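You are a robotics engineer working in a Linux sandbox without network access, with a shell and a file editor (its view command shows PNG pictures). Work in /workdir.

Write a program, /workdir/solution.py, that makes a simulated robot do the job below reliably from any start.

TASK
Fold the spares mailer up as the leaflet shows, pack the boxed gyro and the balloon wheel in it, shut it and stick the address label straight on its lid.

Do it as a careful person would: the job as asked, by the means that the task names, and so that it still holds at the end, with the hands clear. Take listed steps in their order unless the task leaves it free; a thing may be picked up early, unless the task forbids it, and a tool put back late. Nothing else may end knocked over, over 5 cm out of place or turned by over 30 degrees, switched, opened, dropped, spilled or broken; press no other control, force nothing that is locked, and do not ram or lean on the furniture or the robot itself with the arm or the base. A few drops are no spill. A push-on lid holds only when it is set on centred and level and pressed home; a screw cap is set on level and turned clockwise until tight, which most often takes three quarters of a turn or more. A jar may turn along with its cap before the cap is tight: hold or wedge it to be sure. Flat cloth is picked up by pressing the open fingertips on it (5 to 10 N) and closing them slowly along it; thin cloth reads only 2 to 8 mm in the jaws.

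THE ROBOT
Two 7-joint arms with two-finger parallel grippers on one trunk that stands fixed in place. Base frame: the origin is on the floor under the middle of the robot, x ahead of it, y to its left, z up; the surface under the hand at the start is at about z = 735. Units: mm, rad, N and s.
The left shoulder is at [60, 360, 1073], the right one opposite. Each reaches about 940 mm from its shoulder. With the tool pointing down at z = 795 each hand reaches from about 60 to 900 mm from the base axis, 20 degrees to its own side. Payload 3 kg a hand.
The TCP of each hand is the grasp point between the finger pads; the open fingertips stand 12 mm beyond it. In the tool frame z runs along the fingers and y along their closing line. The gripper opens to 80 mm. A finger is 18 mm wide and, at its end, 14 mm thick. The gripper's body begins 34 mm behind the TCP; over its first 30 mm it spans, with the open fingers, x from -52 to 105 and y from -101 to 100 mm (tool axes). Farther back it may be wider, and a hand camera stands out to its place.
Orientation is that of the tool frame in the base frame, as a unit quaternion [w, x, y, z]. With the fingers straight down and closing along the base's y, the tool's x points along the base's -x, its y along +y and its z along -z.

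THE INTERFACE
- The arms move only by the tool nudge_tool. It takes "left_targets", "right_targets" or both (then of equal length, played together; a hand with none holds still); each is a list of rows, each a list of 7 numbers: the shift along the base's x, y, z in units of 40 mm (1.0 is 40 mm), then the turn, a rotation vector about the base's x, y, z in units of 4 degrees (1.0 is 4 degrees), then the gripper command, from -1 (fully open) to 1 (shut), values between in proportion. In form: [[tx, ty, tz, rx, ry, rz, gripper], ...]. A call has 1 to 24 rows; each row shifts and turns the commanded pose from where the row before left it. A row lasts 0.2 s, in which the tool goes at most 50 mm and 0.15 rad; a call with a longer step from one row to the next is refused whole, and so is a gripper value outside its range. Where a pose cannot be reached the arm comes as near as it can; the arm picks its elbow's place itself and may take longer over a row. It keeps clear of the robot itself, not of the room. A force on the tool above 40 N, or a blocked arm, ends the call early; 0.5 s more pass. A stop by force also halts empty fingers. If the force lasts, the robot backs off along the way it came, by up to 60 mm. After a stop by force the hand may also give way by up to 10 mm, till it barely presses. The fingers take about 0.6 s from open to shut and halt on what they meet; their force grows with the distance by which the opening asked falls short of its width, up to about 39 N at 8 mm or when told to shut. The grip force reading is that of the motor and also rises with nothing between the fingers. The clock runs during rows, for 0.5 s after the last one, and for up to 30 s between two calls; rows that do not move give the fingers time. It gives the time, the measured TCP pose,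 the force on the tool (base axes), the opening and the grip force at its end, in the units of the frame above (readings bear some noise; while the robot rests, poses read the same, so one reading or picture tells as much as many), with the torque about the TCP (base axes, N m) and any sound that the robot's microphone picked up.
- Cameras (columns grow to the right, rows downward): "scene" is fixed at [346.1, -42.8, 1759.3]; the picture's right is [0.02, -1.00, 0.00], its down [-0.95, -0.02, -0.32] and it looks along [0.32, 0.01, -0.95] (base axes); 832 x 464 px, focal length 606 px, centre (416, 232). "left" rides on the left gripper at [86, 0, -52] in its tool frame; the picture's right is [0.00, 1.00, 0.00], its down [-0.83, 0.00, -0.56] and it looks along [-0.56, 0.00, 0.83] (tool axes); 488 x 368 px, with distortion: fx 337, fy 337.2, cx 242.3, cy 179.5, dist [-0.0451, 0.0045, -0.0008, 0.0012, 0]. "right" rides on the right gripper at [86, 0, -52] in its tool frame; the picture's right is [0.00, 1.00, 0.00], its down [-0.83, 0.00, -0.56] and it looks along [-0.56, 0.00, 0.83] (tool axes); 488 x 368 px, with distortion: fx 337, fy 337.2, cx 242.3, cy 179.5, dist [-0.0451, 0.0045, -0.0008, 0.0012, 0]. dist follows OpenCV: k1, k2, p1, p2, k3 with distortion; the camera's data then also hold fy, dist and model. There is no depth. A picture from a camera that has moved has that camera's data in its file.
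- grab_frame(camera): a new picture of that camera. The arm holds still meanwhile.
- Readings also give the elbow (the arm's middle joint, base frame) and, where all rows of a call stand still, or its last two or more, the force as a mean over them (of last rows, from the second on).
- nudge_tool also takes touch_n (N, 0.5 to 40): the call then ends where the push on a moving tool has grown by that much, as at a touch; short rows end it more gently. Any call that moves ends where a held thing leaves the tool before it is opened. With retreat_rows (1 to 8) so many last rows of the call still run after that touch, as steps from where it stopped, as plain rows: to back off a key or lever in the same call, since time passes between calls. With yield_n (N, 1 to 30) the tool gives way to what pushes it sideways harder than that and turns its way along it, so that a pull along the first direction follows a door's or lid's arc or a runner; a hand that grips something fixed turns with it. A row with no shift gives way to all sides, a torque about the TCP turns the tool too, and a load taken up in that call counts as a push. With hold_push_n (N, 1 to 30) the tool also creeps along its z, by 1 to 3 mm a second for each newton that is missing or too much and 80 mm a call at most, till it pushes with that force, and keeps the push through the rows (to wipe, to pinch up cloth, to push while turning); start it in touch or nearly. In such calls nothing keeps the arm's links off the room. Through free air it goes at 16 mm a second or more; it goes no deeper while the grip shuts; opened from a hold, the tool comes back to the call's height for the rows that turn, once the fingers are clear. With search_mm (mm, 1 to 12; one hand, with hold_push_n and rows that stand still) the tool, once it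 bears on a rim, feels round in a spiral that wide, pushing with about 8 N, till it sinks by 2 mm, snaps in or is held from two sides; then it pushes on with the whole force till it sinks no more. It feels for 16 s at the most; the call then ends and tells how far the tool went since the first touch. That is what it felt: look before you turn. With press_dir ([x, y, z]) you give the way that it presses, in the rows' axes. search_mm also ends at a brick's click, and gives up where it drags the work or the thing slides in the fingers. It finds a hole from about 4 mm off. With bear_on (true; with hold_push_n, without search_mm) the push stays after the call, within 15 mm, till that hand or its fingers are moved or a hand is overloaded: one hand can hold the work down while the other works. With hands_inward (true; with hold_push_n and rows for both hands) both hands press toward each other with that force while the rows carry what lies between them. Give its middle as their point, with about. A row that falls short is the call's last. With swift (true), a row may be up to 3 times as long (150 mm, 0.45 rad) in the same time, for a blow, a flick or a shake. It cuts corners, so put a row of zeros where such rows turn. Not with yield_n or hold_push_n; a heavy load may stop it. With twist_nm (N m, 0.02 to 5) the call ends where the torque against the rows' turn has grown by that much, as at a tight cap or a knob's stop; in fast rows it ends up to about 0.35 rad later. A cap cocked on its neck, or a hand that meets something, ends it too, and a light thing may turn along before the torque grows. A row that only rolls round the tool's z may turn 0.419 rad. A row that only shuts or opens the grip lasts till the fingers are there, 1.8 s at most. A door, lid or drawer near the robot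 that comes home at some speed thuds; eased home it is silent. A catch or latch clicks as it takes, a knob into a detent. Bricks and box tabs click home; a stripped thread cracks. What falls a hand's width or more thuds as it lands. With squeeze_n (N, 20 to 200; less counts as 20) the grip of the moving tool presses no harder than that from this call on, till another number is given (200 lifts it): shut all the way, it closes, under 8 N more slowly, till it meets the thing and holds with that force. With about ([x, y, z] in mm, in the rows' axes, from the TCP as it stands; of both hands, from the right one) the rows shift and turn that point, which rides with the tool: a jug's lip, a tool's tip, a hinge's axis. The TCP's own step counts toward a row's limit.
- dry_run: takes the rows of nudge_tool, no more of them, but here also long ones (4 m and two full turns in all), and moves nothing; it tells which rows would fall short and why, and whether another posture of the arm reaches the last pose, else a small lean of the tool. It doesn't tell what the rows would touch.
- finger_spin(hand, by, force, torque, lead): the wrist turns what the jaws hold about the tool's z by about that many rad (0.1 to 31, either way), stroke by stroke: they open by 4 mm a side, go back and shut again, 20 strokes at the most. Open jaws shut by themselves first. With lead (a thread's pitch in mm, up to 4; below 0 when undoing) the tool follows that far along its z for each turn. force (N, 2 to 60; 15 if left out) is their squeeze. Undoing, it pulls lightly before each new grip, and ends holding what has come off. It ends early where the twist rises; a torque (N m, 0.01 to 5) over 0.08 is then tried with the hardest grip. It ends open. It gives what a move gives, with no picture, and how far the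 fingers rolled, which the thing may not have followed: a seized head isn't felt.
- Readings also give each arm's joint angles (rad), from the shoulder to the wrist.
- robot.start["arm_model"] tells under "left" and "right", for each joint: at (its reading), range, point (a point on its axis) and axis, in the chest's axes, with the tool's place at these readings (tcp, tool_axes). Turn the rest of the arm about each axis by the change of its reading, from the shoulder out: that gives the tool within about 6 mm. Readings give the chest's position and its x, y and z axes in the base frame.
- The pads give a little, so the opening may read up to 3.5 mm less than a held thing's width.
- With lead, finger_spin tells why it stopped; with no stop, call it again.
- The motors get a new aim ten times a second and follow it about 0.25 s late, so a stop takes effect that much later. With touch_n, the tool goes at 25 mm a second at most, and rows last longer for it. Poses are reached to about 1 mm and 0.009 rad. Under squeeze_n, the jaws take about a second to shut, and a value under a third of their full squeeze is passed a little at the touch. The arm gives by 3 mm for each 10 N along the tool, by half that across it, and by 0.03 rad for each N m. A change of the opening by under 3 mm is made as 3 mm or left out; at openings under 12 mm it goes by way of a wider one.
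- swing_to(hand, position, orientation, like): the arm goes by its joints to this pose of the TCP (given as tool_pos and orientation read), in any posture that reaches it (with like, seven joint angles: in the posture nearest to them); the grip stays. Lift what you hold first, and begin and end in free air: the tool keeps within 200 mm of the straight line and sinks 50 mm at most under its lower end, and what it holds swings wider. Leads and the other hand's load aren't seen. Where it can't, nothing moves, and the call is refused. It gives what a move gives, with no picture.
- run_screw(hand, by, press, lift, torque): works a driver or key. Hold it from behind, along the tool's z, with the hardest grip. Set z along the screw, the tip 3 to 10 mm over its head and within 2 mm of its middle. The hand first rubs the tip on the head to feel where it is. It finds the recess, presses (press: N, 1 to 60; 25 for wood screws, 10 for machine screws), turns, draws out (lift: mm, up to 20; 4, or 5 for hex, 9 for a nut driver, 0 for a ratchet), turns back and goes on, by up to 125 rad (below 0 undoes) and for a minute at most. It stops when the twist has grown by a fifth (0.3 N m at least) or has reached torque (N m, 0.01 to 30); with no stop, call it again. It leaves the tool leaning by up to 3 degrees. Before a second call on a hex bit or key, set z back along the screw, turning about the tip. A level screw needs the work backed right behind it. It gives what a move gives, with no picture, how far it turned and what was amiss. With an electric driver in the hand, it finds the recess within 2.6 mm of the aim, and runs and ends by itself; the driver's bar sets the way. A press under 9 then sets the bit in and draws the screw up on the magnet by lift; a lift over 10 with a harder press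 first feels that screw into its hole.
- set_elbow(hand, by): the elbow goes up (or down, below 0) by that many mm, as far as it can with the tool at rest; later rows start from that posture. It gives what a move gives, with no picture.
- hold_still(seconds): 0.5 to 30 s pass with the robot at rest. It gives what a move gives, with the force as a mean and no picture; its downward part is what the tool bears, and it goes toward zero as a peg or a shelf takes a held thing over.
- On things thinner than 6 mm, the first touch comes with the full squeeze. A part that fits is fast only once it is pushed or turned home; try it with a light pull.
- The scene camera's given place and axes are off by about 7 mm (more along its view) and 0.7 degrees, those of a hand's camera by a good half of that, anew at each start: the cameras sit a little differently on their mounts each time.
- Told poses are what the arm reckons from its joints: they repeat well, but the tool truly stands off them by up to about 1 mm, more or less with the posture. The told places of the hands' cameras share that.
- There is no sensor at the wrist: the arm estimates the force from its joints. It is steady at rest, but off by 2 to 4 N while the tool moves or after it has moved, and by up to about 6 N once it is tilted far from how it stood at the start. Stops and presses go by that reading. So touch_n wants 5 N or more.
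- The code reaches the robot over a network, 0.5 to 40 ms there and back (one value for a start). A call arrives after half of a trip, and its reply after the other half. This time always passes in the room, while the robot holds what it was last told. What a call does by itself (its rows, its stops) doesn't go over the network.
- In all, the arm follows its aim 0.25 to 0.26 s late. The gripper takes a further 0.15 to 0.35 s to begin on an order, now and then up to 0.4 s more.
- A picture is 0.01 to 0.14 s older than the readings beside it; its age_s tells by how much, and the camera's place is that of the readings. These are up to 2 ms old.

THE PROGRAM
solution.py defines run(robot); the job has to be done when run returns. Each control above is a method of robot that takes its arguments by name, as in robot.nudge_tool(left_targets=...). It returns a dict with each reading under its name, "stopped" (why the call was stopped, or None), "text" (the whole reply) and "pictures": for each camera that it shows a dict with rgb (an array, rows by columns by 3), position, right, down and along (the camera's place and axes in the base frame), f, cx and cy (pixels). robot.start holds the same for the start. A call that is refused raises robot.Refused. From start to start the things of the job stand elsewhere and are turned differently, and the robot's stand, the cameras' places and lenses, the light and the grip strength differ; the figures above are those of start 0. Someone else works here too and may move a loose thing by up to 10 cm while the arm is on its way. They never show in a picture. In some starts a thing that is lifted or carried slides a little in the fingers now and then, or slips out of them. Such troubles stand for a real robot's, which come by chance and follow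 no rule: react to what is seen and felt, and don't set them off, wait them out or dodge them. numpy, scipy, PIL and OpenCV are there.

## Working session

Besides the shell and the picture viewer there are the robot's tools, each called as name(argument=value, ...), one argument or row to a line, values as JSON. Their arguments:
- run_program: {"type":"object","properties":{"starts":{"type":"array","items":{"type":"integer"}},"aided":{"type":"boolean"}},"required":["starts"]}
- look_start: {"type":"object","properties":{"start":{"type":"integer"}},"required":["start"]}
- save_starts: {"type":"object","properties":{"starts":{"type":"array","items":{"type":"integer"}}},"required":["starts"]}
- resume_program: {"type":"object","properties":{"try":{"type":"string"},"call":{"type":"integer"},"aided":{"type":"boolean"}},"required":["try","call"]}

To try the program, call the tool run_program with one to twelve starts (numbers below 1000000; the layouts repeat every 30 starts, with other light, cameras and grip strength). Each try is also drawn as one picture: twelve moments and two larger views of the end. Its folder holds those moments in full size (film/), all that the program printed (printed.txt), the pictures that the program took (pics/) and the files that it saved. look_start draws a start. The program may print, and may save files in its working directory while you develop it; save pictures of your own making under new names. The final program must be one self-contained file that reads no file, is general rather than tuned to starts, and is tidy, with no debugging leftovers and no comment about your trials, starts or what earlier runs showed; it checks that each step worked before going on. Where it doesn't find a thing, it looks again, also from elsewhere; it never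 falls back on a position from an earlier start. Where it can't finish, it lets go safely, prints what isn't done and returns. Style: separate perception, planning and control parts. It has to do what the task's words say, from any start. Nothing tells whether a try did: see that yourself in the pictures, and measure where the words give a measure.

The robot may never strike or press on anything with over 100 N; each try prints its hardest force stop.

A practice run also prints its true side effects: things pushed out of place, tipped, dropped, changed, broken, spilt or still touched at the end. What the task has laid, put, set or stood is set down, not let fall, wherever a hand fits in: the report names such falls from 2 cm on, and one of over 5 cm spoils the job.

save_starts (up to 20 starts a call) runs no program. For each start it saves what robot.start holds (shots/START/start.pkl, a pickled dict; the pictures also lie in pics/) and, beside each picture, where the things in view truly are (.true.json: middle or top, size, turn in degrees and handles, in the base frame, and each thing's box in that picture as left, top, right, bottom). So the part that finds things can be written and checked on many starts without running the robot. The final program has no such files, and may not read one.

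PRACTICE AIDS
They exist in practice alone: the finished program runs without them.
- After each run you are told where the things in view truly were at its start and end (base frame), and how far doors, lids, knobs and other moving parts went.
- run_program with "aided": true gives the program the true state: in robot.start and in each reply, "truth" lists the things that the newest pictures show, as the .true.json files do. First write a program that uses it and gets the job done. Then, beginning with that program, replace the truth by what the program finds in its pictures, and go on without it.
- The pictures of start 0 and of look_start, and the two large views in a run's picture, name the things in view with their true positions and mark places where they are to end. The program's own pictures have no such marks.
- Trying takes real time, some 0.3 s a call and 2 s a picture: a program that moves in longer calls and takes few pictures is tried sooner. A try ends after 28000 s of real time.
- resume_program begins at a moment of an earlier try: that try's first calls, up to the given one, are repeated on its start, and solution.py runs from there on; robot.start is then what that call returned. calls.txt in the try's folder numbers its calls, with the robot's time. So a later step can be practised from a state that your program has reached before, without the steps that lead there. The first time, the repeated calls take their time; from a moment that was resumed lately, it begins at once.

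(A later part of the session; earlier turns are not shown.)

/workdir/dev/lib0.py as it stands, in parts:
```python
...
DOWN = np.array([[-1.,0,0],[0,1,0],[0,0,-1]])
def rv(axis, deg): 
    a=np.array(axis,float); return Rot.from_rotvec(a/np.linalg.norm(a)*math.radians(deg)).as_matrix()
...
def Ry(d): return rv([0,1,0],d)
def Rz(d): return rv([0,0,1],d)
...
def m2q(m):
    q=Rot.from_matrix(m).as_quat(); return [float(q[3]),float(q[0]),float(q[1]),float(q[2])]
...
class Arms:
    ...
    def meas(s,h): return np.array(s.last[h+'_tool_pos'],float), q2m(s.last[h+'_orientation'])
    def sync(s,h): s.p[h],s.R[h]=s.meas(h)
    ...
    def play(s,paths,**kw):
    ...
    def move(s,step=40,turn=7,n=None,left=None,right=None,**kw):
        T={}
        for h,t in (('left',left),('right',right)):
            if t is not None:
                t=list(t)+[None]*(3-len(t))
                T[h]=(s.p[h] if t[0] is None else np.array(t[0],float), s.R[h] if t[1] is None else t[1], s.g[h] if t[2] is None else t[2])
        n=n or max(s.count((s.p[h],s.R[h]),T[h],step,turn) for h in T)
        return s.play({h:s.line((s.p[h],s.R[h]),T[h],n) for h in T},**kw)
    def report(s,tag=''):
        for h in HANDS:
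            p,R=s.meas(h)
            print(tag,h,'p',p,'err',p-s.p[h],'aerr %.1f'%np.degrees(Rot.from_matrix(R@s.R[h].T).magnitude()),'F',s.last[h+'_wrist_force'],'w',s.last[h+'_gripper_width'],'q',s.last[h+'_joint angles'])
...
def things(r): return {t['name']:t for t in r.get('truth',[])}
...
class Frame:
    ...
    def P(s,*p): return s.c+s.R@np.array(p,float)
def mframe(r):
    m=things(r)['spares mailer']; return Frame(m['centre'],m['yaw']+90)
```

```bash
cd /workdir; tail -9 runs/020_start4/calls.txt; cat dev/lib0.py > solution.py; cat >> solution.py <<'E'
def run(robot):
    A=Arms(robot); M=mframe(robot.start)
    def st(tag):
        T=things(A.last); a=[T.get('spares mailer '+n,{}).get('now') for n in ('front wall','right front ear')]
        print(tag,A.meas('right')[0]-M.c,A.last['right_wrist_force'],a,T['spares mailer']['centre'],T['spares mailer']['yaw'],T['spares mailer']['tilt'],A.last['left_wrist_force'],A.last.get('sound')); return a[0]
    RR=M.R@Ry(-25)@DOWN
    A.g['right']=0; A.g['left']=80
    A.move(left=(A.p['left']+[0,0,15],),right=(A.p['right']+[-60,0,100],),step=15)
    A.last=robot.swing_to(hand='right',position=list(M.P(-130,-20,150)),orientation=m2q(RR),like=[0.4,0.2,0.1,2.5,0,0.3,0.4]); A.sync('right'); A.report()
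    M=mframe(A.last)
    A.move(left=(M.P(42,0,25),M.R@Rz(-179)@DOWN),step=10); A.move(left=(M.P(42,0,7),),step=2)
    def tip(u,z,a=0):
        return M.P(u,0,z)-RR@np.array([-9 if a<155 else 9,0,12.])
    def push(a,r=46):
        c,s=math.cos(math.radians(a)),math.sin(math.radians(a))
        return tip(-56.5-r*c-1.5*s,r*s-1.5*c,a)+M.R@[0,-25,0]
    A.move(right=(push(30)+[-25,0,0],RR),step=20); st('ready')
    last=30
    for top,dwell in ((90,8),(110,0),(130,0),(150,0),(170,0)):
        A.play({'right':[(push(a),RR,0) for a in range(last,top+1,10)]}); st(top)
        if dwell: A.last=robot.hold_still(seconds=dwell); st('dwell')
        last=max(30,top-100)
        A.play({'right':[(push(a),RR,0) for a in range(top,last-1,-20)]}); st('free')
    robot.grab_frame(camera='scene')
E
```

```text
14 31.2 s nudge_tool
15 32.3 s nudge_tool
16 34.6 s nudge_tool
17 35.3 s nudge_tool
18 43.8 s hold_still
19 45.1 s nudge_tool
20 47.5 s nudge_tool
21 49.0 s nudge_tool
22 51.8 s nudge_tool
```

resume_program(
  try="runs/020_start4",
  call=19,
  aided=true,
)

```text
start 4: the program crashed; ended at 47 s after 2 calls; force stops 0; side effects: pc box is still touched; picture: runs/021_start4/film.png
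truly, at the start (base frame, mm): spares mailer middle [572.0, -120.0, 748.0], turned -90.0 degrees; boxed gyro middle [691.0, 137.0, 755.0], turned -103.0 degrees; spares mailer inside top [576.0, -120.0, 750.0], turned -90.0 degrees; balloon wheel middle [607.0, 246.0, 755.0], turned -101.0 degrees; address label middle [658.0, -465.0, 822.0], turned -90.0 degrees; spares mailer right front ear middle [488.0, -240.0, 748.0], turned to -0.0 degrees (shut 90.0, open 0.0); spares mailer right wall top middle [572.0, -280.0, 748.0], turned to -0.0 degrees (shut 90.0, open 0.0); spares mailer right inner wall middle [572.0, -312.0, 748.0], turned to -0.0 degrees (shut 90.0, open 0.0); spares mailer right outer wall middle [572.0, -248.0, 748.0], turned to 0.0 degrees (shut 90.0, open 0.0); spares mailer front wall middle [487.0, -120.0, 748.0], turned to 0.0 degrees (shut 90.0, open 0.0); spares mailer right back ear middle [656.0, -240.0, 748.0], turned to 0.0 degrees (shut 90.0, open 0.0); spares mailer left inner wall middle [572.0, 72.0, 748.0], turned to -0.0 degrees (shut 90.0, open 0.0); spares mailer back wall middle [658.0, -120.0, 748.0], turned to -0.0 degrees (shut 90.0, open 0.0); black project board middle [655.0, -120.0, 741.0], turned -90.0 degrees; label feeder middle [696.0, -465.0, 784.0], turned -90.0 degrees; spares mailer left wall top middle [572.0, 40.0, 748.0], turned to -0.0 degrees (shut 90.0, open 0.0)
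truly, at the end (base frame, mm): spares mailer middle [580.0, -124.0, 748.0], turned -89.0 degrees; boxed gyro middle [691.0, 137.0, 755.0], turned -103.0 degrees; spares mailer inside top [584.0, -124.0, 750.0], turned -89.0 degrees; address label middle [658.0, -465.0, 822.0], turned -90.0 degrees; spares mailer front wall middle [505.0, -126.0, 770.0], turned to 48.1 degrees (shut 90.0, open 0.0); black project board middle [655.0, -120.0, 741.0], turned -90.0 degrees; spares mailer back wall middle [666.0, -122.0, 748.0], turned to -0.0 degrees (shut 90.0, open 0.0); spares mailer left outer wall middle [577.0, 4.0, 749.0], turned to 0.0 degrees (shut 90.0, open 0.0); spares mailer right outer wall middle [584.0, -251.0, 748.0], turned to 0.0 degrees (shut 90.0, open 0.0); spares mailer left front ear middle [502.0, -6.0, 769.0], turned to 0.0 degrees (shut 90.0, open 0.0); spares mailer right front ear middle [509.0, -246.0, 769.0], turned to 0.0 degrees (shut 90.0, open 0.0); spares mailer left back ear middle [661.0, -2.0, 749.0], turned to 0.1 degrees (shut 90.0, open 0.0); spares mailer right back ear middle [668.0, -241.0, 749.0], turned to 0.1 degrees (shut 90.0, open 0.0); spares mailer left wall top middle [576.0, 36.0, 749.0], turned to -0.0 degrees (shut 90.0, open 0.0); spares mailer right wall top middle [585.0, -284.0, 748.0], turned to -0.0 degrees (shut 90.0, open 0.0); spares mailer lid middle [750.0, -119.0, 749.0], turned to 0.0 degrees (shut 90.0, open 0.0)
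truly, parts that move: spares mailer right front ear turns from 90 (shut) to 0 (open) degrees: -0 at the start, -0 to -0 on the way, 0 at the end; spares mailer right wall top turns from 90 (shut) to 0 (open) degrees: -0 at the start, -0 to -0 on the way, -0 at the end; spares mailer right inner wall turns from 90 (shut) to 0 (open) degrees: -0 at the start, -0 to -0 on the way, 0 at the end; spares mailer right outer wall turns from 90 (shut) to 0 (open) degrees: 0 at the start, 0 to 0 on the way, 0 at the end; spares mailer front wall turns from 90 (shut) to 0 (open) degrees: 0 at the start, 0 to 98.1 on the way, 48.1 at the end; spares mailer right back ear turns from 90 (shut) to 0 (open) degrees: 0 at the start, 0 to 0.1 on the way, 0.1 at the end; spares mailer left inner wall turns from 90 (shut) to 0 (open) degrees: -0 at the start, -0 to -0 on the way, 0 at the end; spares mailer back wall turns from 90 (shut) to 0 (open) degrees: -0 at the start, -0 to 0.1 on the way, -0 at the end
Traceback (most recent call last):
  File "solution.py", line 76, in run
    A.last=robot.swing_to(hand='right',position=list(M.P(-130,-20,150)),orientation=m2q(RR),like=[0.4,0.2,0.1,2.5,0,0.3,0.4]); A.sync('right'); A.report()
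           ~~~~~~~~~~~~~~^^^^^^^^^^^^^^^^^^^^^^^^^^^^^^^^^^^^^^^^^^^^^^^^^^^^^^^^^^^^^^^^^^^^^^^^^^^^^^^^^^^^^^^^^^^^^^^^^^^^
Refused: it found no way there; nothing moved
```

```bash
cd /workdir; cat dev/lib0.py > solution.py; cat >> solution.py <<'E'
def run(robot):
    A=Arms(robot); M=mframe(robot.start)
    def st(tag):
        T=things(A.last); a=[T.get('spares mailer '+n,{}).get('now') for n in ('front wall','right front ear')]
        print(tag,A.meas('right')[0]-M.c,A.last['right_wrist_force'],a,T['spares mailer']['centre'],T['spares mailer']['yaw'],T['spares mailer']['tilt'],A.last['left_wrist_force'],A.last.get('sound')); return a[0]
    RR=M.R@Ry(-45)@DOWN
    A.g['right']=0; A.g['left']=80
    def tip(u,z,a=0):
        return M.P(u,-20,z)-RR@np.array([-9 if a<135 else 9,0,12.])
    def push(a,r=46):
        c,s=math.cos(math.radians(a)),math.sin(math.radians(a))
        return tip(-56.5-r*c-1.5*s,r*s-1.5*c,a)
    last=100
    A.last=robot.hold_still(seconds=6); st('dwell')
    A.play({'right':[(push(a),RR,0) for a in range(90,29,-20)]}); st('free'); last=30
    for top in (110,130,150,165):
        A.play({'right':[(push(a),RR,0) for a in range(last,top+1,5 if top>150 else 10)]}); st(top)
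        last=max(30,top-100)
        A.play({'right':[(push(a),RR,0) for a in range(top,last-1,-10)]}); st('free')
    robot.grab_frame(camera='scene')
E
```

```text
(no output)
```

resume_program(
  try="runs/019_start4",
  call=13,
  aided=true,
)

```text
start 4: the program ran to its end; ended at 62 s after 11 calls; force stops 0; side effects: pc box is still touched; picture: runs/022_start4/film.png
truly, at the start (base frame, mm): spares mailer middle [572.0, -120.0, 748.0], turned -90.0 degrees; boxed gyro middle [691.0, 137.0, 755.0], turned -103.0 degrees; spares mailer inside top [576.0, -120.0, 750.0], turned -90.0 degrees; balloon wheel middle [607.0, 246.0, 755.0], turned -101.0 degrees; address label middle [658.0, -465.0, 822.0], turned -90.0 degrees; spares mailer right front ear middle [488.0, -240.0, 748.0], turned to -0.0 degrees (shut 90.0, open 0.0); spares mailer right wall top middle [572.0, -280.0, 748.0], turned to -0.0 degrees (shut 90.0, open 0.0); spares mailer right inner wall middle [572.0, -312.0, 748.0], turned to -0.0 degrees (shut 90.0, open 0.0); spares mailer right outer wall middle [572.0, -248.0, 748.0], turned to 0.0 degrees (shut 90.0, open 0.0); spares mailer front wall middle [487.0, -120.0, 748.0], turned to 0.0 degrees (shut 90.0, open 0.0); spares mailer right back ear middle [656.0, -240.0, 748.0], turned to 0.0 degrees (shut 90.0, open 0.0); spares mailer left inner wall middle [572.0, 72.0, 748.0], turned to -0.0 degrees (shut 90.0, open 0.0); spares mailer back wall middle [658.0, -120.0, 748.0], turned to -0.0 degrees (shut 90.0, open 0.0); black project board middle [655.0, -120.0, 741.0], turned -90.0 degrees; label feeder middle [696.0, -465.0, 784.0], turned -90.0 degrees; spares mailer left wall top middle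 [572.0, 40.0, 748.0], turned to -0.0 degrees (shut 90.0, open 0.0)
truly, at the end (base frame, mm): spares mailer middle [538.0, -121.0, 748.0], turned -90.0 degrees; spares mailer inside top [542.0, -121.0, 750.0], turned -90.0 degrees; address label middle [658.0, -465.0, 822.0], turned -90.0 degrees; spares mailer front wall middle [475.0, -122.0, 776.0], turned to 75.5 degrees (shut 90.0, open 0.0); spares mailer back wall middle [624.0, -121.0, 749.0], turned to 0.1 degrees (shut 90.0, open 0.0); black project board middle [655.0, -120.0, 741.0], turned -90.0 degrees; spares mailer right front ear middle [476.0, -242.0, 775.0], turned to -1.1 degrees (shut 90.0, open 0.0); spares mailer left outer wall middle [537.0, 6.0, 748.0], turned to 0.0 degrees (shut 90.0, open 0.0); spares mailer right outer wall middle [539.0, -249.0, 748.0], turned to 0.0 degrees (shut 90.0, open 0.0); spares mailer right back ear middle [624.0, -240.0, 749.0], turned to 0.0 degrees (shut 90.0, open 0.0); spares mailer left front ear middle [474.0, -2.0, 775.0], turned to -1.1 degrees (shut 90.0, open 0.0); spares mailer lid middle [708.0, -120.0, 749.0], turned to -0.0 degrees (shut 90.0, open 0.0); spares mailer left wall top middle [537.0, 39.0, 749.0], turned to -0.0 degrees (shut 90.0, open 0.0); spares mailer right wall top middle [540.0, -281.0, 749.0], turned to -0.0 degrees (shut 90.0, open 0.0); spares mailer left lid wing middle [708.0, -12.0, 749.0], turned to 0.0 degrees (shut 90.0, open 0.0); spares mailer right lid wing middle [710.0, -228.0, 749.0], turned to 0.0 degrees (shut 90.0, open 0.0)
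truly, parts that move: spares mailer right front ear turns from 90 (shut) to 0 (open) degrees: -0 at the start, -9.8 to -0 on the way, -1.1 at the end; spares mailer right wall top turns from 90 (shut) to 0 (open) degrees: -0 at the start, -0 to -0 on the way, -0 at the end; spares mailer right inner wall turns from 90 (shut) to 0 (open) degrees: -0 at the start, -0 to -0 on the way, 0 at the end; spares mailer right outer wall turns from 90 (shut) to 0 (open) degrees: 0 at the start, 0 to 0 on the way, 0 at the end; spares mailer front wall turns from 90 (shut) to 0 (open) degrees: 0 at the start, 0 to 140.4 on the way, 75.5 at the end; spares mailer right back ear turns from 90 (shut) to 0 (open) degrees: 0 at the start, 0 to 0 on the way, 0 at the end; spares mailer left inner wall turns from 90 (shut) to 0 (open) degrees: -0 at the start, -0 to -0 on the way, -0 at the end; spares mailer back wall turns from 90 (shut) to 0 (open) degrees: -0 at the start, -0 to 0.1 on the way, 0.1 at the end
dwell [-65.9 -22.9  50.9] [-3.0, 1.1, 0.2] [98.2, 0.0] [539.0, -121.0, 748.0] -90.0 0 [2.5, 0.1, 12.4] None
free [-110.8  -19.3   23.1] [1.9, 0.3, -0.9] [56.0, 0.0] [539.0, -121.0, 748.0] -90.0 0 [2.7, 0.4, 12.2] None
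110 [-57.2 -19.9  45.6] [-1.8, 3.6, 1.1] [110.3, 0.0] [539.0, -121.0, 748.0] -90.0 0 [2.1, 0.5, 12.7] None
free [-110.6  -20.2   23. ] [0.8, 0.9, -0.6] [58.8, 0.0] [539.0, -121.0, 748.0] -90.0 0 [2.2, 0.2, 12.3] None
130 [-42.8 -19.   38.2] [-2.8, 1.3, 1.8] [130.6, 0.0] [539.0, -121.0, 748.0] -90.0 0 [1.7, 0.3, 13.0] None
free [-111.2  -19.9   23. ] [0.9, 2.9, 0.8] [65.8, 0.0] [539.0, -121.0, 748.0] -90.0 0 [1.7, 0.2, 12.6] None
150 [-41.4 -19.3  38.3] [-3.1, 1.4, -1.1] [132.0, 0.0] [539.0, -121.0, 748.0] -90.0 0 [1.9, 0.5, 12.6] None
free [-123.   -19.5   35.1] [2.1, 0.0, -0.1] [69.8, 0.0] [538.0, -121.0, 748.0] -90.0 0 [1.5, 0.6, 12.8] None
165 [-36.7 -19.6  35.1] [-2.3, 3.8, 16.5] [140.4, -9.8] [538.0, -121.0, 748.0] -90.0 0 [2.2, -0.2, 11.9] None
free [-113.5  -20.3   42.5] [0.4, 2.0, 0.0] [75.5, -1.1] [538.0, -121.0, 748.0] -90.0 0 [1.1, 0.3, 12.5] None
```

```bash
cd /workdir; python3 - <<'E'
s=open('solution.py').read()
i=s.index("    last=100\n")
s=s[:i]+"""    last=100
    for dwell in (0,3,6,12,24):
        A.play({'right':[(push(a),RR,0) for a in range(last,131,10)]}); st('at')
        if dwell: A.last=robot.hold_still(seconds=dwell); st('dwell %d'%dwell)
        last=60
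        A.play({'right':[(push(a),RR,0) for a in (110,90,75,60)]}); st('free')
    A.last=robot.hold_still(seconds=10); st('rest')
"""
open('solution.py','w').write(s)
E
```

```text
(no output)
```

resume_program(
  try="runs/019_start4",
  call=13,
  aided=true,
)

```text
start 4: the program ran to its end; ended at 104 s after 15 calls; force stops 0; side effects: pc box is still touched; picture: runs/023_start4/film.png
truly, at the start (base frame, mm): spares mailer middle [572.0, -120.0, 748.0], turned -90.0 degrees; boxed gyro middle [691.0, 137.0, 755.0], turned -103.0 degrees; spares mailer inside top [576.0, -120.0, 750.0], turned -90.0 degrees; balloon wheel middle [607.0, 246.0, 755.0], turned -101.0 degrees; address label middle [658.0, -465.0, 822.0], turned -90.0 degrees; spares mailer right front ear middle [488.0, -240.0, 748.0], turned to -0.0 degrees (shut 90.0, open 0.0); spares mailer right wall top middle [572.0, -280.0, 748.0], turned to -0.0 degrees (shut 90.0, open 0.0); spares mailer right inner wall middle [572.0, -312.0, 748.0], turned to -0.0 degrees (shut 90.0, open 0.0); spares mailer right outer wall middle [572.0, -248.0, 748.0], turned to 0.0 degrees (shut 90.0, open 0.0); spares mailer front wall middle [487.0, -120.0, 748.0], turned to 0.0 degrees (shut 90.0, open 0.0); spares mailer right back ear middle [656.0, -240.0, 748.0], turned to 0.0 degrees (shut 90.0, open 0.0); spares mailer left inner wall middle [572.0, 72.0, 748.0], turned to -0.0 degrees (shut 90.0, open 0.0); spares mailer back wall middle [658.0, -120.0, 748.0], turned to -0.0 degrees (shut 90.0, open 0.0); black project board middle [655.0, -120.0, 741.0], turned -90.0 degrees; label feeder middle [696.0, -465.0, 784.0], turned -90.0 degrees; spares mailer left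 wall top middle [572.0, 40.0, 748.0], turned to -0.0 degrees (shut 90.0, open 0.0)
truly, at the end (base frame, mm): spares mailer middle [538.0, -121.0, 748.0], turned -90.0 degrees; spares mailer inside top [542.0, -121.0, 750.0], turned -90.0 degrees; address label middle [658.0, -465.0, 822.0], turned -90.0 degrees; spares mailer front wall middle [476.0, -122.0, 777.0], turned to 78.4 degrees (shut 90.0, open 0.0); spares mailer back wall middle [624.0, -121.0, 749.0], turned to 0.0 degrees (shut 90.0, open 0.0); black project board middle [655.0, -120.0, 741.0], turned -90.0 degrees; spares mailer right front ear middle [477.0, -242.0, 776.0], turned to 0.0 degrees (shut 90.0, open 0.0); spares mailer left outer wall middle [537.0, 6.0, 748.0], turned to 0.0 degrees (shut 90.0, open 0.0); spares mailer right outer wall middle [539.0, -249.0, 748.0], turned to 0.0 degrees (shut 90.0, open 0.0); spares mailer right back ear middle [623.0, -241.0, 749.0], turned to 0.0 degrees (shut 90.0, open 0.0); spares mailer left front ear middle [475.0, -2.0, 776.0], turned to 0.0 degrees (shut 90.0, open 0.0); spares mailer lid middle [708.0, -120.0, 749.0], turned to -0.0 degrees (shut 90.0, open 0.0); spares mailer left wall top middle [537.0, 38.0, 748.0], turned to -0.0 degrees (shut 90.0, open 0.0); spares mailer right wall top middle [540.0, -281.0, 748.0], turned to -0.0 degrees (shut 90.0, open 0.0); spares mailer left lid wing middle [708.0, -12.0, 749.0], turned to 0.0 degrees (shut 90.0, open 0.0); spares mailer right lid wing middle [710.0, -228.0, 749.0], turned to 0.0 degrees (shut 90.0, open 0.0)
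truly, parts that move: spares mailer right front ear turns from 90 (shut) to 0 (open) degrees: -0 at the start, -0 to -0 on the way, 0 at the end; spares mailer right wall top turns from 90 (shut) to 0 (open) degrees: -0 at the start, -0 to -0 on the way, -0 at the end; spares mailer right inner wall turns from 90 (shut) to 0 (open) degrees: -0 at the start, -0 to -0 on the way, 0 at the end; spares mailer right outer wall turns from 90 (shut) to 0 (open) degrees: 0 at the start, 0 to 0 on the way, 0 at the end; spares mailer front wall turns from 90 (shut) to 0 (open) degrees: 0 at the start, 0 to 132.2 on the way, 78.4 at the end; spares mailer right back ear turns from 90 (shut) to 0 (open) degrees: 0 at the start, 0 to 0 on the way, 0 at the end; spares mailer left inner wall turns from 90 (shut) to 0 (open) degrees: -0 at the start, -0 to -0 on the way, -0 at the end; spares mailer back wall turns from 90 (shut) to 0 (open) degrees: -0 at the start, -0 to 0.1 on the way, 0 at the end
at [-42.7 -19.4  38.2] [-3.2, 4.0, 0.8] [130.6, 0.0] [539.0, -121.0, 748.0] -90.0 0 [2.3, 0.2, 12.4] None
free [-94.3 -20.5  40. ] [0.7, 2.7, 0.4] [64.6, 0.0] [539.0, -121.0, 748.0] -90.0 0 [2.7, 0.1, 12.0] None
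at [-42.9 -19.7  37.4] [-3.0, 2.6, -0.7] [131.1, 0.0] [539.0, -121.0, 748.0] -90.0 0 [2.0, 0.4, 12.8] None
dwell 3 [-42.8 -19.7  37.4] [-2.1, 2.9, -0.7] [131.1, 0.0] [539.0, -121.0, 748.0] -90.0 0 [2.2, 0.3, 12.3] None
free [-94.8 -20.1  40.2] [0.4, 2.7, 0.3] [74.5, 0.0] [539.0, -121.0, 748.0] -90.0 0 [2.3, 0.3, 12.1] None
at [-42.7 -19.4  37.7] [-3.9, 1.8, 0.9] [131.2, 0.0] [539.0, -121.0, 748.0] -90.0 0 [1.7, 0.2, 12.8] None
dwell 6 [-42.7 -19.4  37.7] [-3.5, 2.0, 0.8] [131.2, 0.0] [539.0, -121.0, 748.0] -90.0 0 [2.1, 0.1, 12.4] None
free [-94.4 -20.   40.3] [1.1, -0.1, 0.6] [77.5, 0.0] [539.0, -121.0, 748.0] -90.0 0 [2.3, 0.3, 11.8] None
at [-42.1 -19.3  37.4] [-1.3, 2.2, 0.9] [132.2, 0.0] [539.0, -121.0, 748.0] -90.0 0 [1.7, 0.3, 12.9] None
dwell 12 [-42.  -19.4  37.5] [-0.9, 2.2, 1.0] [132.2, 0.0] [539.0, -121.0, 748.0] -90.0 0 [1.9, 0.1, 12.6] None
free [-94.3 -20.1  40.3] [2.3, 2.3, -1.0] [78.5, 0.0] [539.0, -121.0, 748.0] -90.0 0 [2.1, 0.1, 12.0] None
at [-42.7 -19.1  37.3] [-2.2, 3.0, 1.0] [131.5, 0.0] [538.0, -121.0, 748.0] -90.0 0 [1.3, 0.1, 12.8] None
dwell 24 [-42.8 -19.2  37.3] [-1.8, 2.7, 0.8] [131.5, 0.0] [538.0, -121.0, 748.0] -90.0 0 [1.7, 0.1, 12.5] None
free [-94.5 -20.1  39.6] [1.1, 2.0, -0.1] [78.5, 0.0] [538.0, -121.0, 748.0] -90.0 0 [1.8, 0.3, 12.2] None
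rest [-94.3 -20.   39.8] [0.9, 2.1, -0.1] [78.4, 0.0] [538.0, -121.0, 748.0] -90.0 0 [1.1, 0.3, 12.9] None
```

```bash
cd /workdir
cat > dev/model.py <<'E'
import numpy as np, cv2, pickle, math
from scipy.spatial import ConvexHull, cKDTree
from scipy.spatial.transform import Rotation as Rot
from lib0 import Rx,Ry,Rz,DOWN,rv
AM=pickle.load(open('/workdir/shots/0/start.pkl','rb'))['arm_model']
CH=np.array([0,0,1073.])
def fk(h,q):
    m=AM[h];R=np.eye(3);t=np.zeros(3);ax=[];pt=[]
    for i in range(7):
        a=np.array(m['axis'][i]);a=a/np.linalg.norm(a);p=np.array(m['point'][i])
        ax.append(R@a);pt.append(R@p+t+CH)
        Q=Rot.from_rotvec(a*(q[i]-m['at'][i])).as_matrix()
        t=R@(p-Q@p)+t;R=R@Q
    return R@np.array(m['tcp'])+t+CH,R@np.array(m['tool_axes']).T,np.array(ax),np.array(pt)
def ik(h,p,R,q=None,it=60):
    m=AM[h];lo,hi=np.array(m['range']).T;q=np.array(m['at'] if q is None else q,float)
    for k in range(it):
        P,Q,ax,pt=fk(h,q)
        e=np.r_[(p-P)/300,Rot.from_matrix(R@Q.T).as_rotvec()]
        J=np.r_[np.cross(ax,P-pt).T/300,ax.T]
        Ji=J.T@np.linalg.inv(J@J.T+1e-3*np.eye(6))
        g=-0.1*np.array([0,0,1,0,0,0,0])*q+0.3*(np.maximum(0,lo+0.3-q)-np.maximum(0,q-hi+0.3))
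        d=Ji@e+(np.eye(7)-Ji@J)@g*(k<it-8)
        q=np.clip(q+d*min(1,0.3/(np.abs(d).max()+1e-9)),lo,hi)
    P,Q,ax,pt=fk(h,q)
    return q,np.linalg.norm(p-P)+300*Rot.from_matrix(R@Q.T).magnitude(),np.minimum(q-lo,hi-q)
def box(x,y,z): return np.array([[a,b,c] for a in x for b in y for c in z],float)
def cyl(a,b,r,n=12):
    a,b=np.array(a,float),np.array(b,float);d=(b-a)/np.linalg.norm(b-a);e=np.cross(d,[0.3,0.5,0.8]);e/=np.linalg.norm(e);f=np.cross(d,e)
    return np.array([c+r*(e*math.cos(t)+f*math.sin(t)) for c in (a,b) for t in np.arange(n)*2*math.pi/n])
def hand_parts(g):
    P={}
    for s,n in ((1,'+'),(-1,'-')):
        o=g/2
        P['tip'+n]=box((-9,9),(s*o,s*(o+14)),(-6,12))
        P['fin'+n]=np.r_[box((-9,9),(s*(o+9),s*(o+14)),(-6,)),box((-11,11),(s*(o+10),s*(o+26)),(-23,-34))]
    P['body']=np.r_[box((-19,19),(-95,95),(-34,)),box((-23,23),(-101,101),(-46,-100)),box((-31,31),(-35,35),(-75,-100)),box((-20,20),(-92,92),(-112,))]
    P['block']=box((-52,-28),(-18,18),(-83,-45))
    P['cam']=np.array([[x,y,z] for x,z in ((94,-47),(111,-68),(92,-81),(73,-61)) for y in (-14,14)],float)
    P['brk']=cyl((25,0,-94),(85,0,-70),5,6)
    P['l7']=cyl((0,0,-100),(0,0,-200),45)
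    P['grip']=box((-25,25),(30,92),(-160,-112))
    P['cable']=box((-8,8),(-100,-40),(-128,-100))
    return P
def hand(p,R,g,h=None,q=None):
    P={k:v@R.T+p for k,v in hand_parts(g).items()}
    if h is not None:
        _,_,ax,pt=fk(h,q)
        w=pt[5];top=p-R[:,2]*210
        P['l6']=cyl(p-R[:,2]*200,p-R[:,2]*262,48)
        P['wrist']=cyl(w-ax[5]*50,w+ax[5]*50,52)
        d=(pt[4]-pt[3]);P['fore']=cyl(w,pt[3],55)
    return P
def extr(poly): return np.array([[u,v,z] for u,v in poly for z in (-1.5,1.5)],float)
def mir(poly): return poly+[(u,-v) for u,v in poly[::-1]]
def hinge(pv,ax,a):
    R=rv(ax,a) if abs(a)>1e-9 else np.eye(3);pv=np.array(pv,float);T=np.eye(4);T[:3,:3]=R;T[:3,3]=pv-R@pv;return T
def mailer(**a):
    g=lambda k:a.get(k,0);T={'base':hinge((56.5,0,0),(0,1,0),g('pitch'))@hinge((0,98*np.sign(g('roll')),0),(-1,0,0),g('roll'))};S={'base':mir([(-56.5,98),(56.5,98)])}
    T['F']=T['base']@hinge((-56.5,0,0),(0,1,0),g('F'));S['F']=mir([(-56.5,96),(-114,96)])
    T['B']=T['base']@hinge((56.5,0,0),(0,-1,0),g('B'));S['B']=mir([(56.5,96),(114,96)])
    T['lid']=T['B']@hinge((114,0,0),(0,-1,0),g('lid'));S['lid']=mir([(114,87),(224,87)])
    T['tuck']=T['lid']@hinge((224,0,0),(0,-1,0),g('tuck'));S['tuck']=mir([(224,83),(260,83),(272,77),(278,62)])
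    for s,n in ((1,'L'),(-1,'R')):
        H=lambda v,k:hinge((0,s*v,0),(s,0,0),g(n+k))
        for w,t in (('F',-1),('B',1)):
            T[n+w+'e']=T[w]@H(95,w+'e');S[n+w+'e']=[(t*u,s*v) for u,v in ((59,95),(59,145),(63,149),(97,149),(111,125),(113,95))]
        T[n+'o']=T['base']@H(98,'o');S[n+'o']=[(-58,s*98),(58,s*98),(58,s*156),(-58,s*156)]
        T[n+'t']=T[n+'o']@H(156,'t');S[n+'t']=[(-54,s*156),(54,s*156),(54,s*163),(-54,s*163)]
        T[n+'i']=T[n+'t']@H(163,'i');S[n+'i']=[(-54,s*163),(54,s*163),(51,s*220),(-51,s*220)]
        T[n+'w']=T['lid']@H(87,'w');S[n+'w']=[(u,s*v) for u,v in ((117,87),(120,101),(130,114),(145,127),(164,137),(197,137),(217,87))]
    return {k:extr(S[k])@T[k][:3,:3].T+T[k][:3,3] for k in S},T
def room(du=0):
    return {'board':box((-117+du,283+du),(-450,450),(-13.5,-1.5)),'table':box((-127+du,500),(-600,600),(-40,-13.5)),
            'feeder':box((65+du,183+du),(-405,-285),(-1.5,73.5)),'label':box((41+du,131+du),(-378,-312),(73.4,74))}
def gap(A,B):
    """separating-axis clearance of two convex point sets (lower bound; negative = overlap)"""
    if (A.min(0)-B.max(0)).max()>25 or (B.min(0)-A.max(0)).max()>25: return 25
    D=(A[:,None]-B[None]).reshape(-1,3);return float(ConvexHull(D).equations[:,3].max())
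def clear(A,B,lim=8,skip=()):
    out=[(round(gap(a,b),1),i,j) for i,a in A.items() for j,b in B.items() if not any((i.startswith(s) and j==t) for s,t in skip)]
    return sorted(o for o in out if o[0]<lim)
def draw(groups,view,size=(520,420),scale=1.1,centre=(0,0,70)):
    az,el=view;a,e=math.radians(az),math.radians(el)
    d=np.array([math.cos(a)*math.cos(e),math.sin(a)*math.cos(e),-math.sin(e)]);r=np.array([math.sin(a),-math.cos(a),0]);dn=np.cross(d,r)
    W,H=size;im=np.full((H,W,3),255,np.uint8);Z=np.full((H,W),1e9);ID=np.zeros((H,W),int);k=0
    for P,col in groups:
        for V in P.values():
            k+=1;S=(V-centre)@np.array([r,dn,d]).T*scale+[W/2,H/2,0];hl=ConvexHull(S)
            for tri,eq in zip(hl.simplices,hl.equations):
                if eq[2]>-1e-3: continue
                m=np.zeros((H,W),np.uint8);cv2.fillConvexPoly(m,np.round(S[tri,:2]*8).astype(np.int32),1,8,3);y,x=np.nonzero(m)
                z=np.clip(-(eq[0]*x+eq[1]*y+eq[3])/eq[2],S[tri,2].min(),S[tri,2].max());ok=z<Z[y,x]
                Z[y[ok],x[ok]]=z[ok];ID[y[ok],x[ok]]=k;im[y[ok],x[ok]]=np.array(col)*(0.65-0.3*eq[2]-0.12*eq[1]).clip(0,1)
    im[1:,1:][(ID[1:,1:]!=ID[:-1,1:])|(ID[1:,1:]!=ID[1:,:-1])]=0
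    return im
E
cd dev; python3 - <<'E'
from model import *
np.set_printoptions(precision=2,suppress=True)
print('front hand, forward tilt at overhanging edge')
for h,y in (('right',-144),('right',-60),('right',0),('right',96),('left',-144),('left',-20)):
  for x in (420,):
    for t in (20,30,40):
        q,e,m=ik(h,np.array([x,y,745.]),Ry(-t)@DOWN);print(h,x,y,t,q,'err %.1f'%e,'margin %.2f'%m.min())
print('back hand on back wall')
for h,y in (('left',-144),('left',-20),('left',96)):
  for x in (640,690):
    for t in (10,20):
        q,e,m=ik(h,np.array([x,y+40,762.]),Ry(t)@Rz(-179)@DOWN,[0.3,.8,.3,1.7,0,.6,-2.4]);print(h,x,y,t,q,'err %.1f'%e,'margin %.2f'%m.min())
E
```

```text
front hand, forward tilt at overhanging edge
right 420 -144 20 [ 1.12  0.58 -0.46  2.71 -0.02 -0.36  0.78] err 0.0 margin 0.22
right 420 -144 30 [-0.87  1.15  1.11  2.63 -2.33  1.14  2.  ] err 0.0 margin 0.08
right 420 -144 40 [-1.02  1.48  1.07  2.71 -2.69  1.45  1.88] err 0.0 margin 0.17
right 420 -60 20 [ 1.34  0.65 -0.67  2.5  -0.77 -0.19  1.6 ] err 0.0 margin 0.39
right 420 -60 30 [-0.53  1.1   1.1   2.46 -2.17  1.13  2.08] err 15.8 margin 0.00
right 420 -60 40 [-0.69  1.49  1.15  2.55 -2.54  1.53  2.  ] err 0.0 margin 0.07
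right 420 0 20 [ 1.13  0.61 -0.41  2.32 -1.06  0.03  1.87] err 0.0 margin 0.21
right 420 0 30 [ 0.11  0.69  0.66  2.29 -1.88  0.7   2.08] err 80.0 margin 0.00
right 420 0 40 [-0.43  1.36  1.16  2.4  -2.37  1.47  2.08] err 18.2 margin 0.00
right 420 96 20 [ 0.96  0.67 -0.08  2.09 -0.94  0.27  1.79] err 0.0 margin 0.28
right 420 96 30 [ 1.47  0.77 -0.57  2.13 -0.84  0.1   1.91] err 0.0 margin 0.16
right 420 96 40 [ 1.18  0.69 -0.23  2.06 -1.54  0.44  2.08] err 121.1 margin 0.00
left 420 -144 20 [ 0.92  0.73  0.03  1.95 -0.9   0.38  1.76] err 0.0 margin 0.32
left 420 -144 30 [ 1.18  0.75 -0.23  1.96 -1.06  0.34  2.03] err 0.0 margin 0.05
left 420 -144 40 [ 0.88  0.75  0.15  1.93 -1.56  0.66  2.08] err 88.5 margin 0.00
left 420 -20 20 [ 0.97  0.59 -0.22  2.26 -1.15  0.14  1.93] err 0.0 margin 0.14
left 420 -20 30 [ 0.13  0.73  0.68  2.24 -1.85  0.74  2.08] err 71.7 margin 0.00
left 420 -20 40 [-0.43  1.51  1.2   2.36 -2.44  1.57  2.06] err 0.0 margin 0.02
back hand on back wall
left 640 -144 10 [ 0.63  1.14  0.03  1.04  0.08  1.11 -2.52] err 0.0 margin 0.59
left 640 -144 20 [ 0.6   1.44  0.08  0.47  0.12  1.52 -2.53] err 1.7 margin 0.28
left 690 -144 10 [ 0.59  1.43  0.08  0.51  0.02  1.35 -2.53] err 12.0 margin 0.30
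left 690 -144 20 [ 0.53  1.42  0.17  0.5   0.02  1.49 -2.54] err 45.1 margin 0.30
left 640 -20 10 [ 0.48  0.89  0.04  1.51  0.07  0.89 -2.66] err 0.0 margin 0.84
left 640 -20 20 [ 0.46  0.99  0.04  1.31  0.14  1.16 -2.71] err 0.0 margin 0.74
left 690 -20 10 [ 0.45  1.04  0.03  1.23  0.06  1.03 -2.68] err 0.0 margin 0.69
left 690 -20 20 [ 0.44  1.2   0.03  0.92  0.13  1.34 -2.72] err 0.0 margin 0.53
left 640 96 10 [ 0.31  0.76  0.05  1.76  0.04  0.79 -2.8 ] err 0.0 margin 0.84
left 640 96 20 [ 0.31  0.85  0.04  1.58  0.1   1.05 -2.85] err 0.0 margin 0.80
left 690 96 10 [ 0.3   0.89  0.04  1.52  0.03  0.9  -2.82] err 0.0 margin 0.83
left 690 96 20 [ 0.29  0.99  0.03  1.3   0.09  1.19 -2.86] err 0.0 margin 0.74
```

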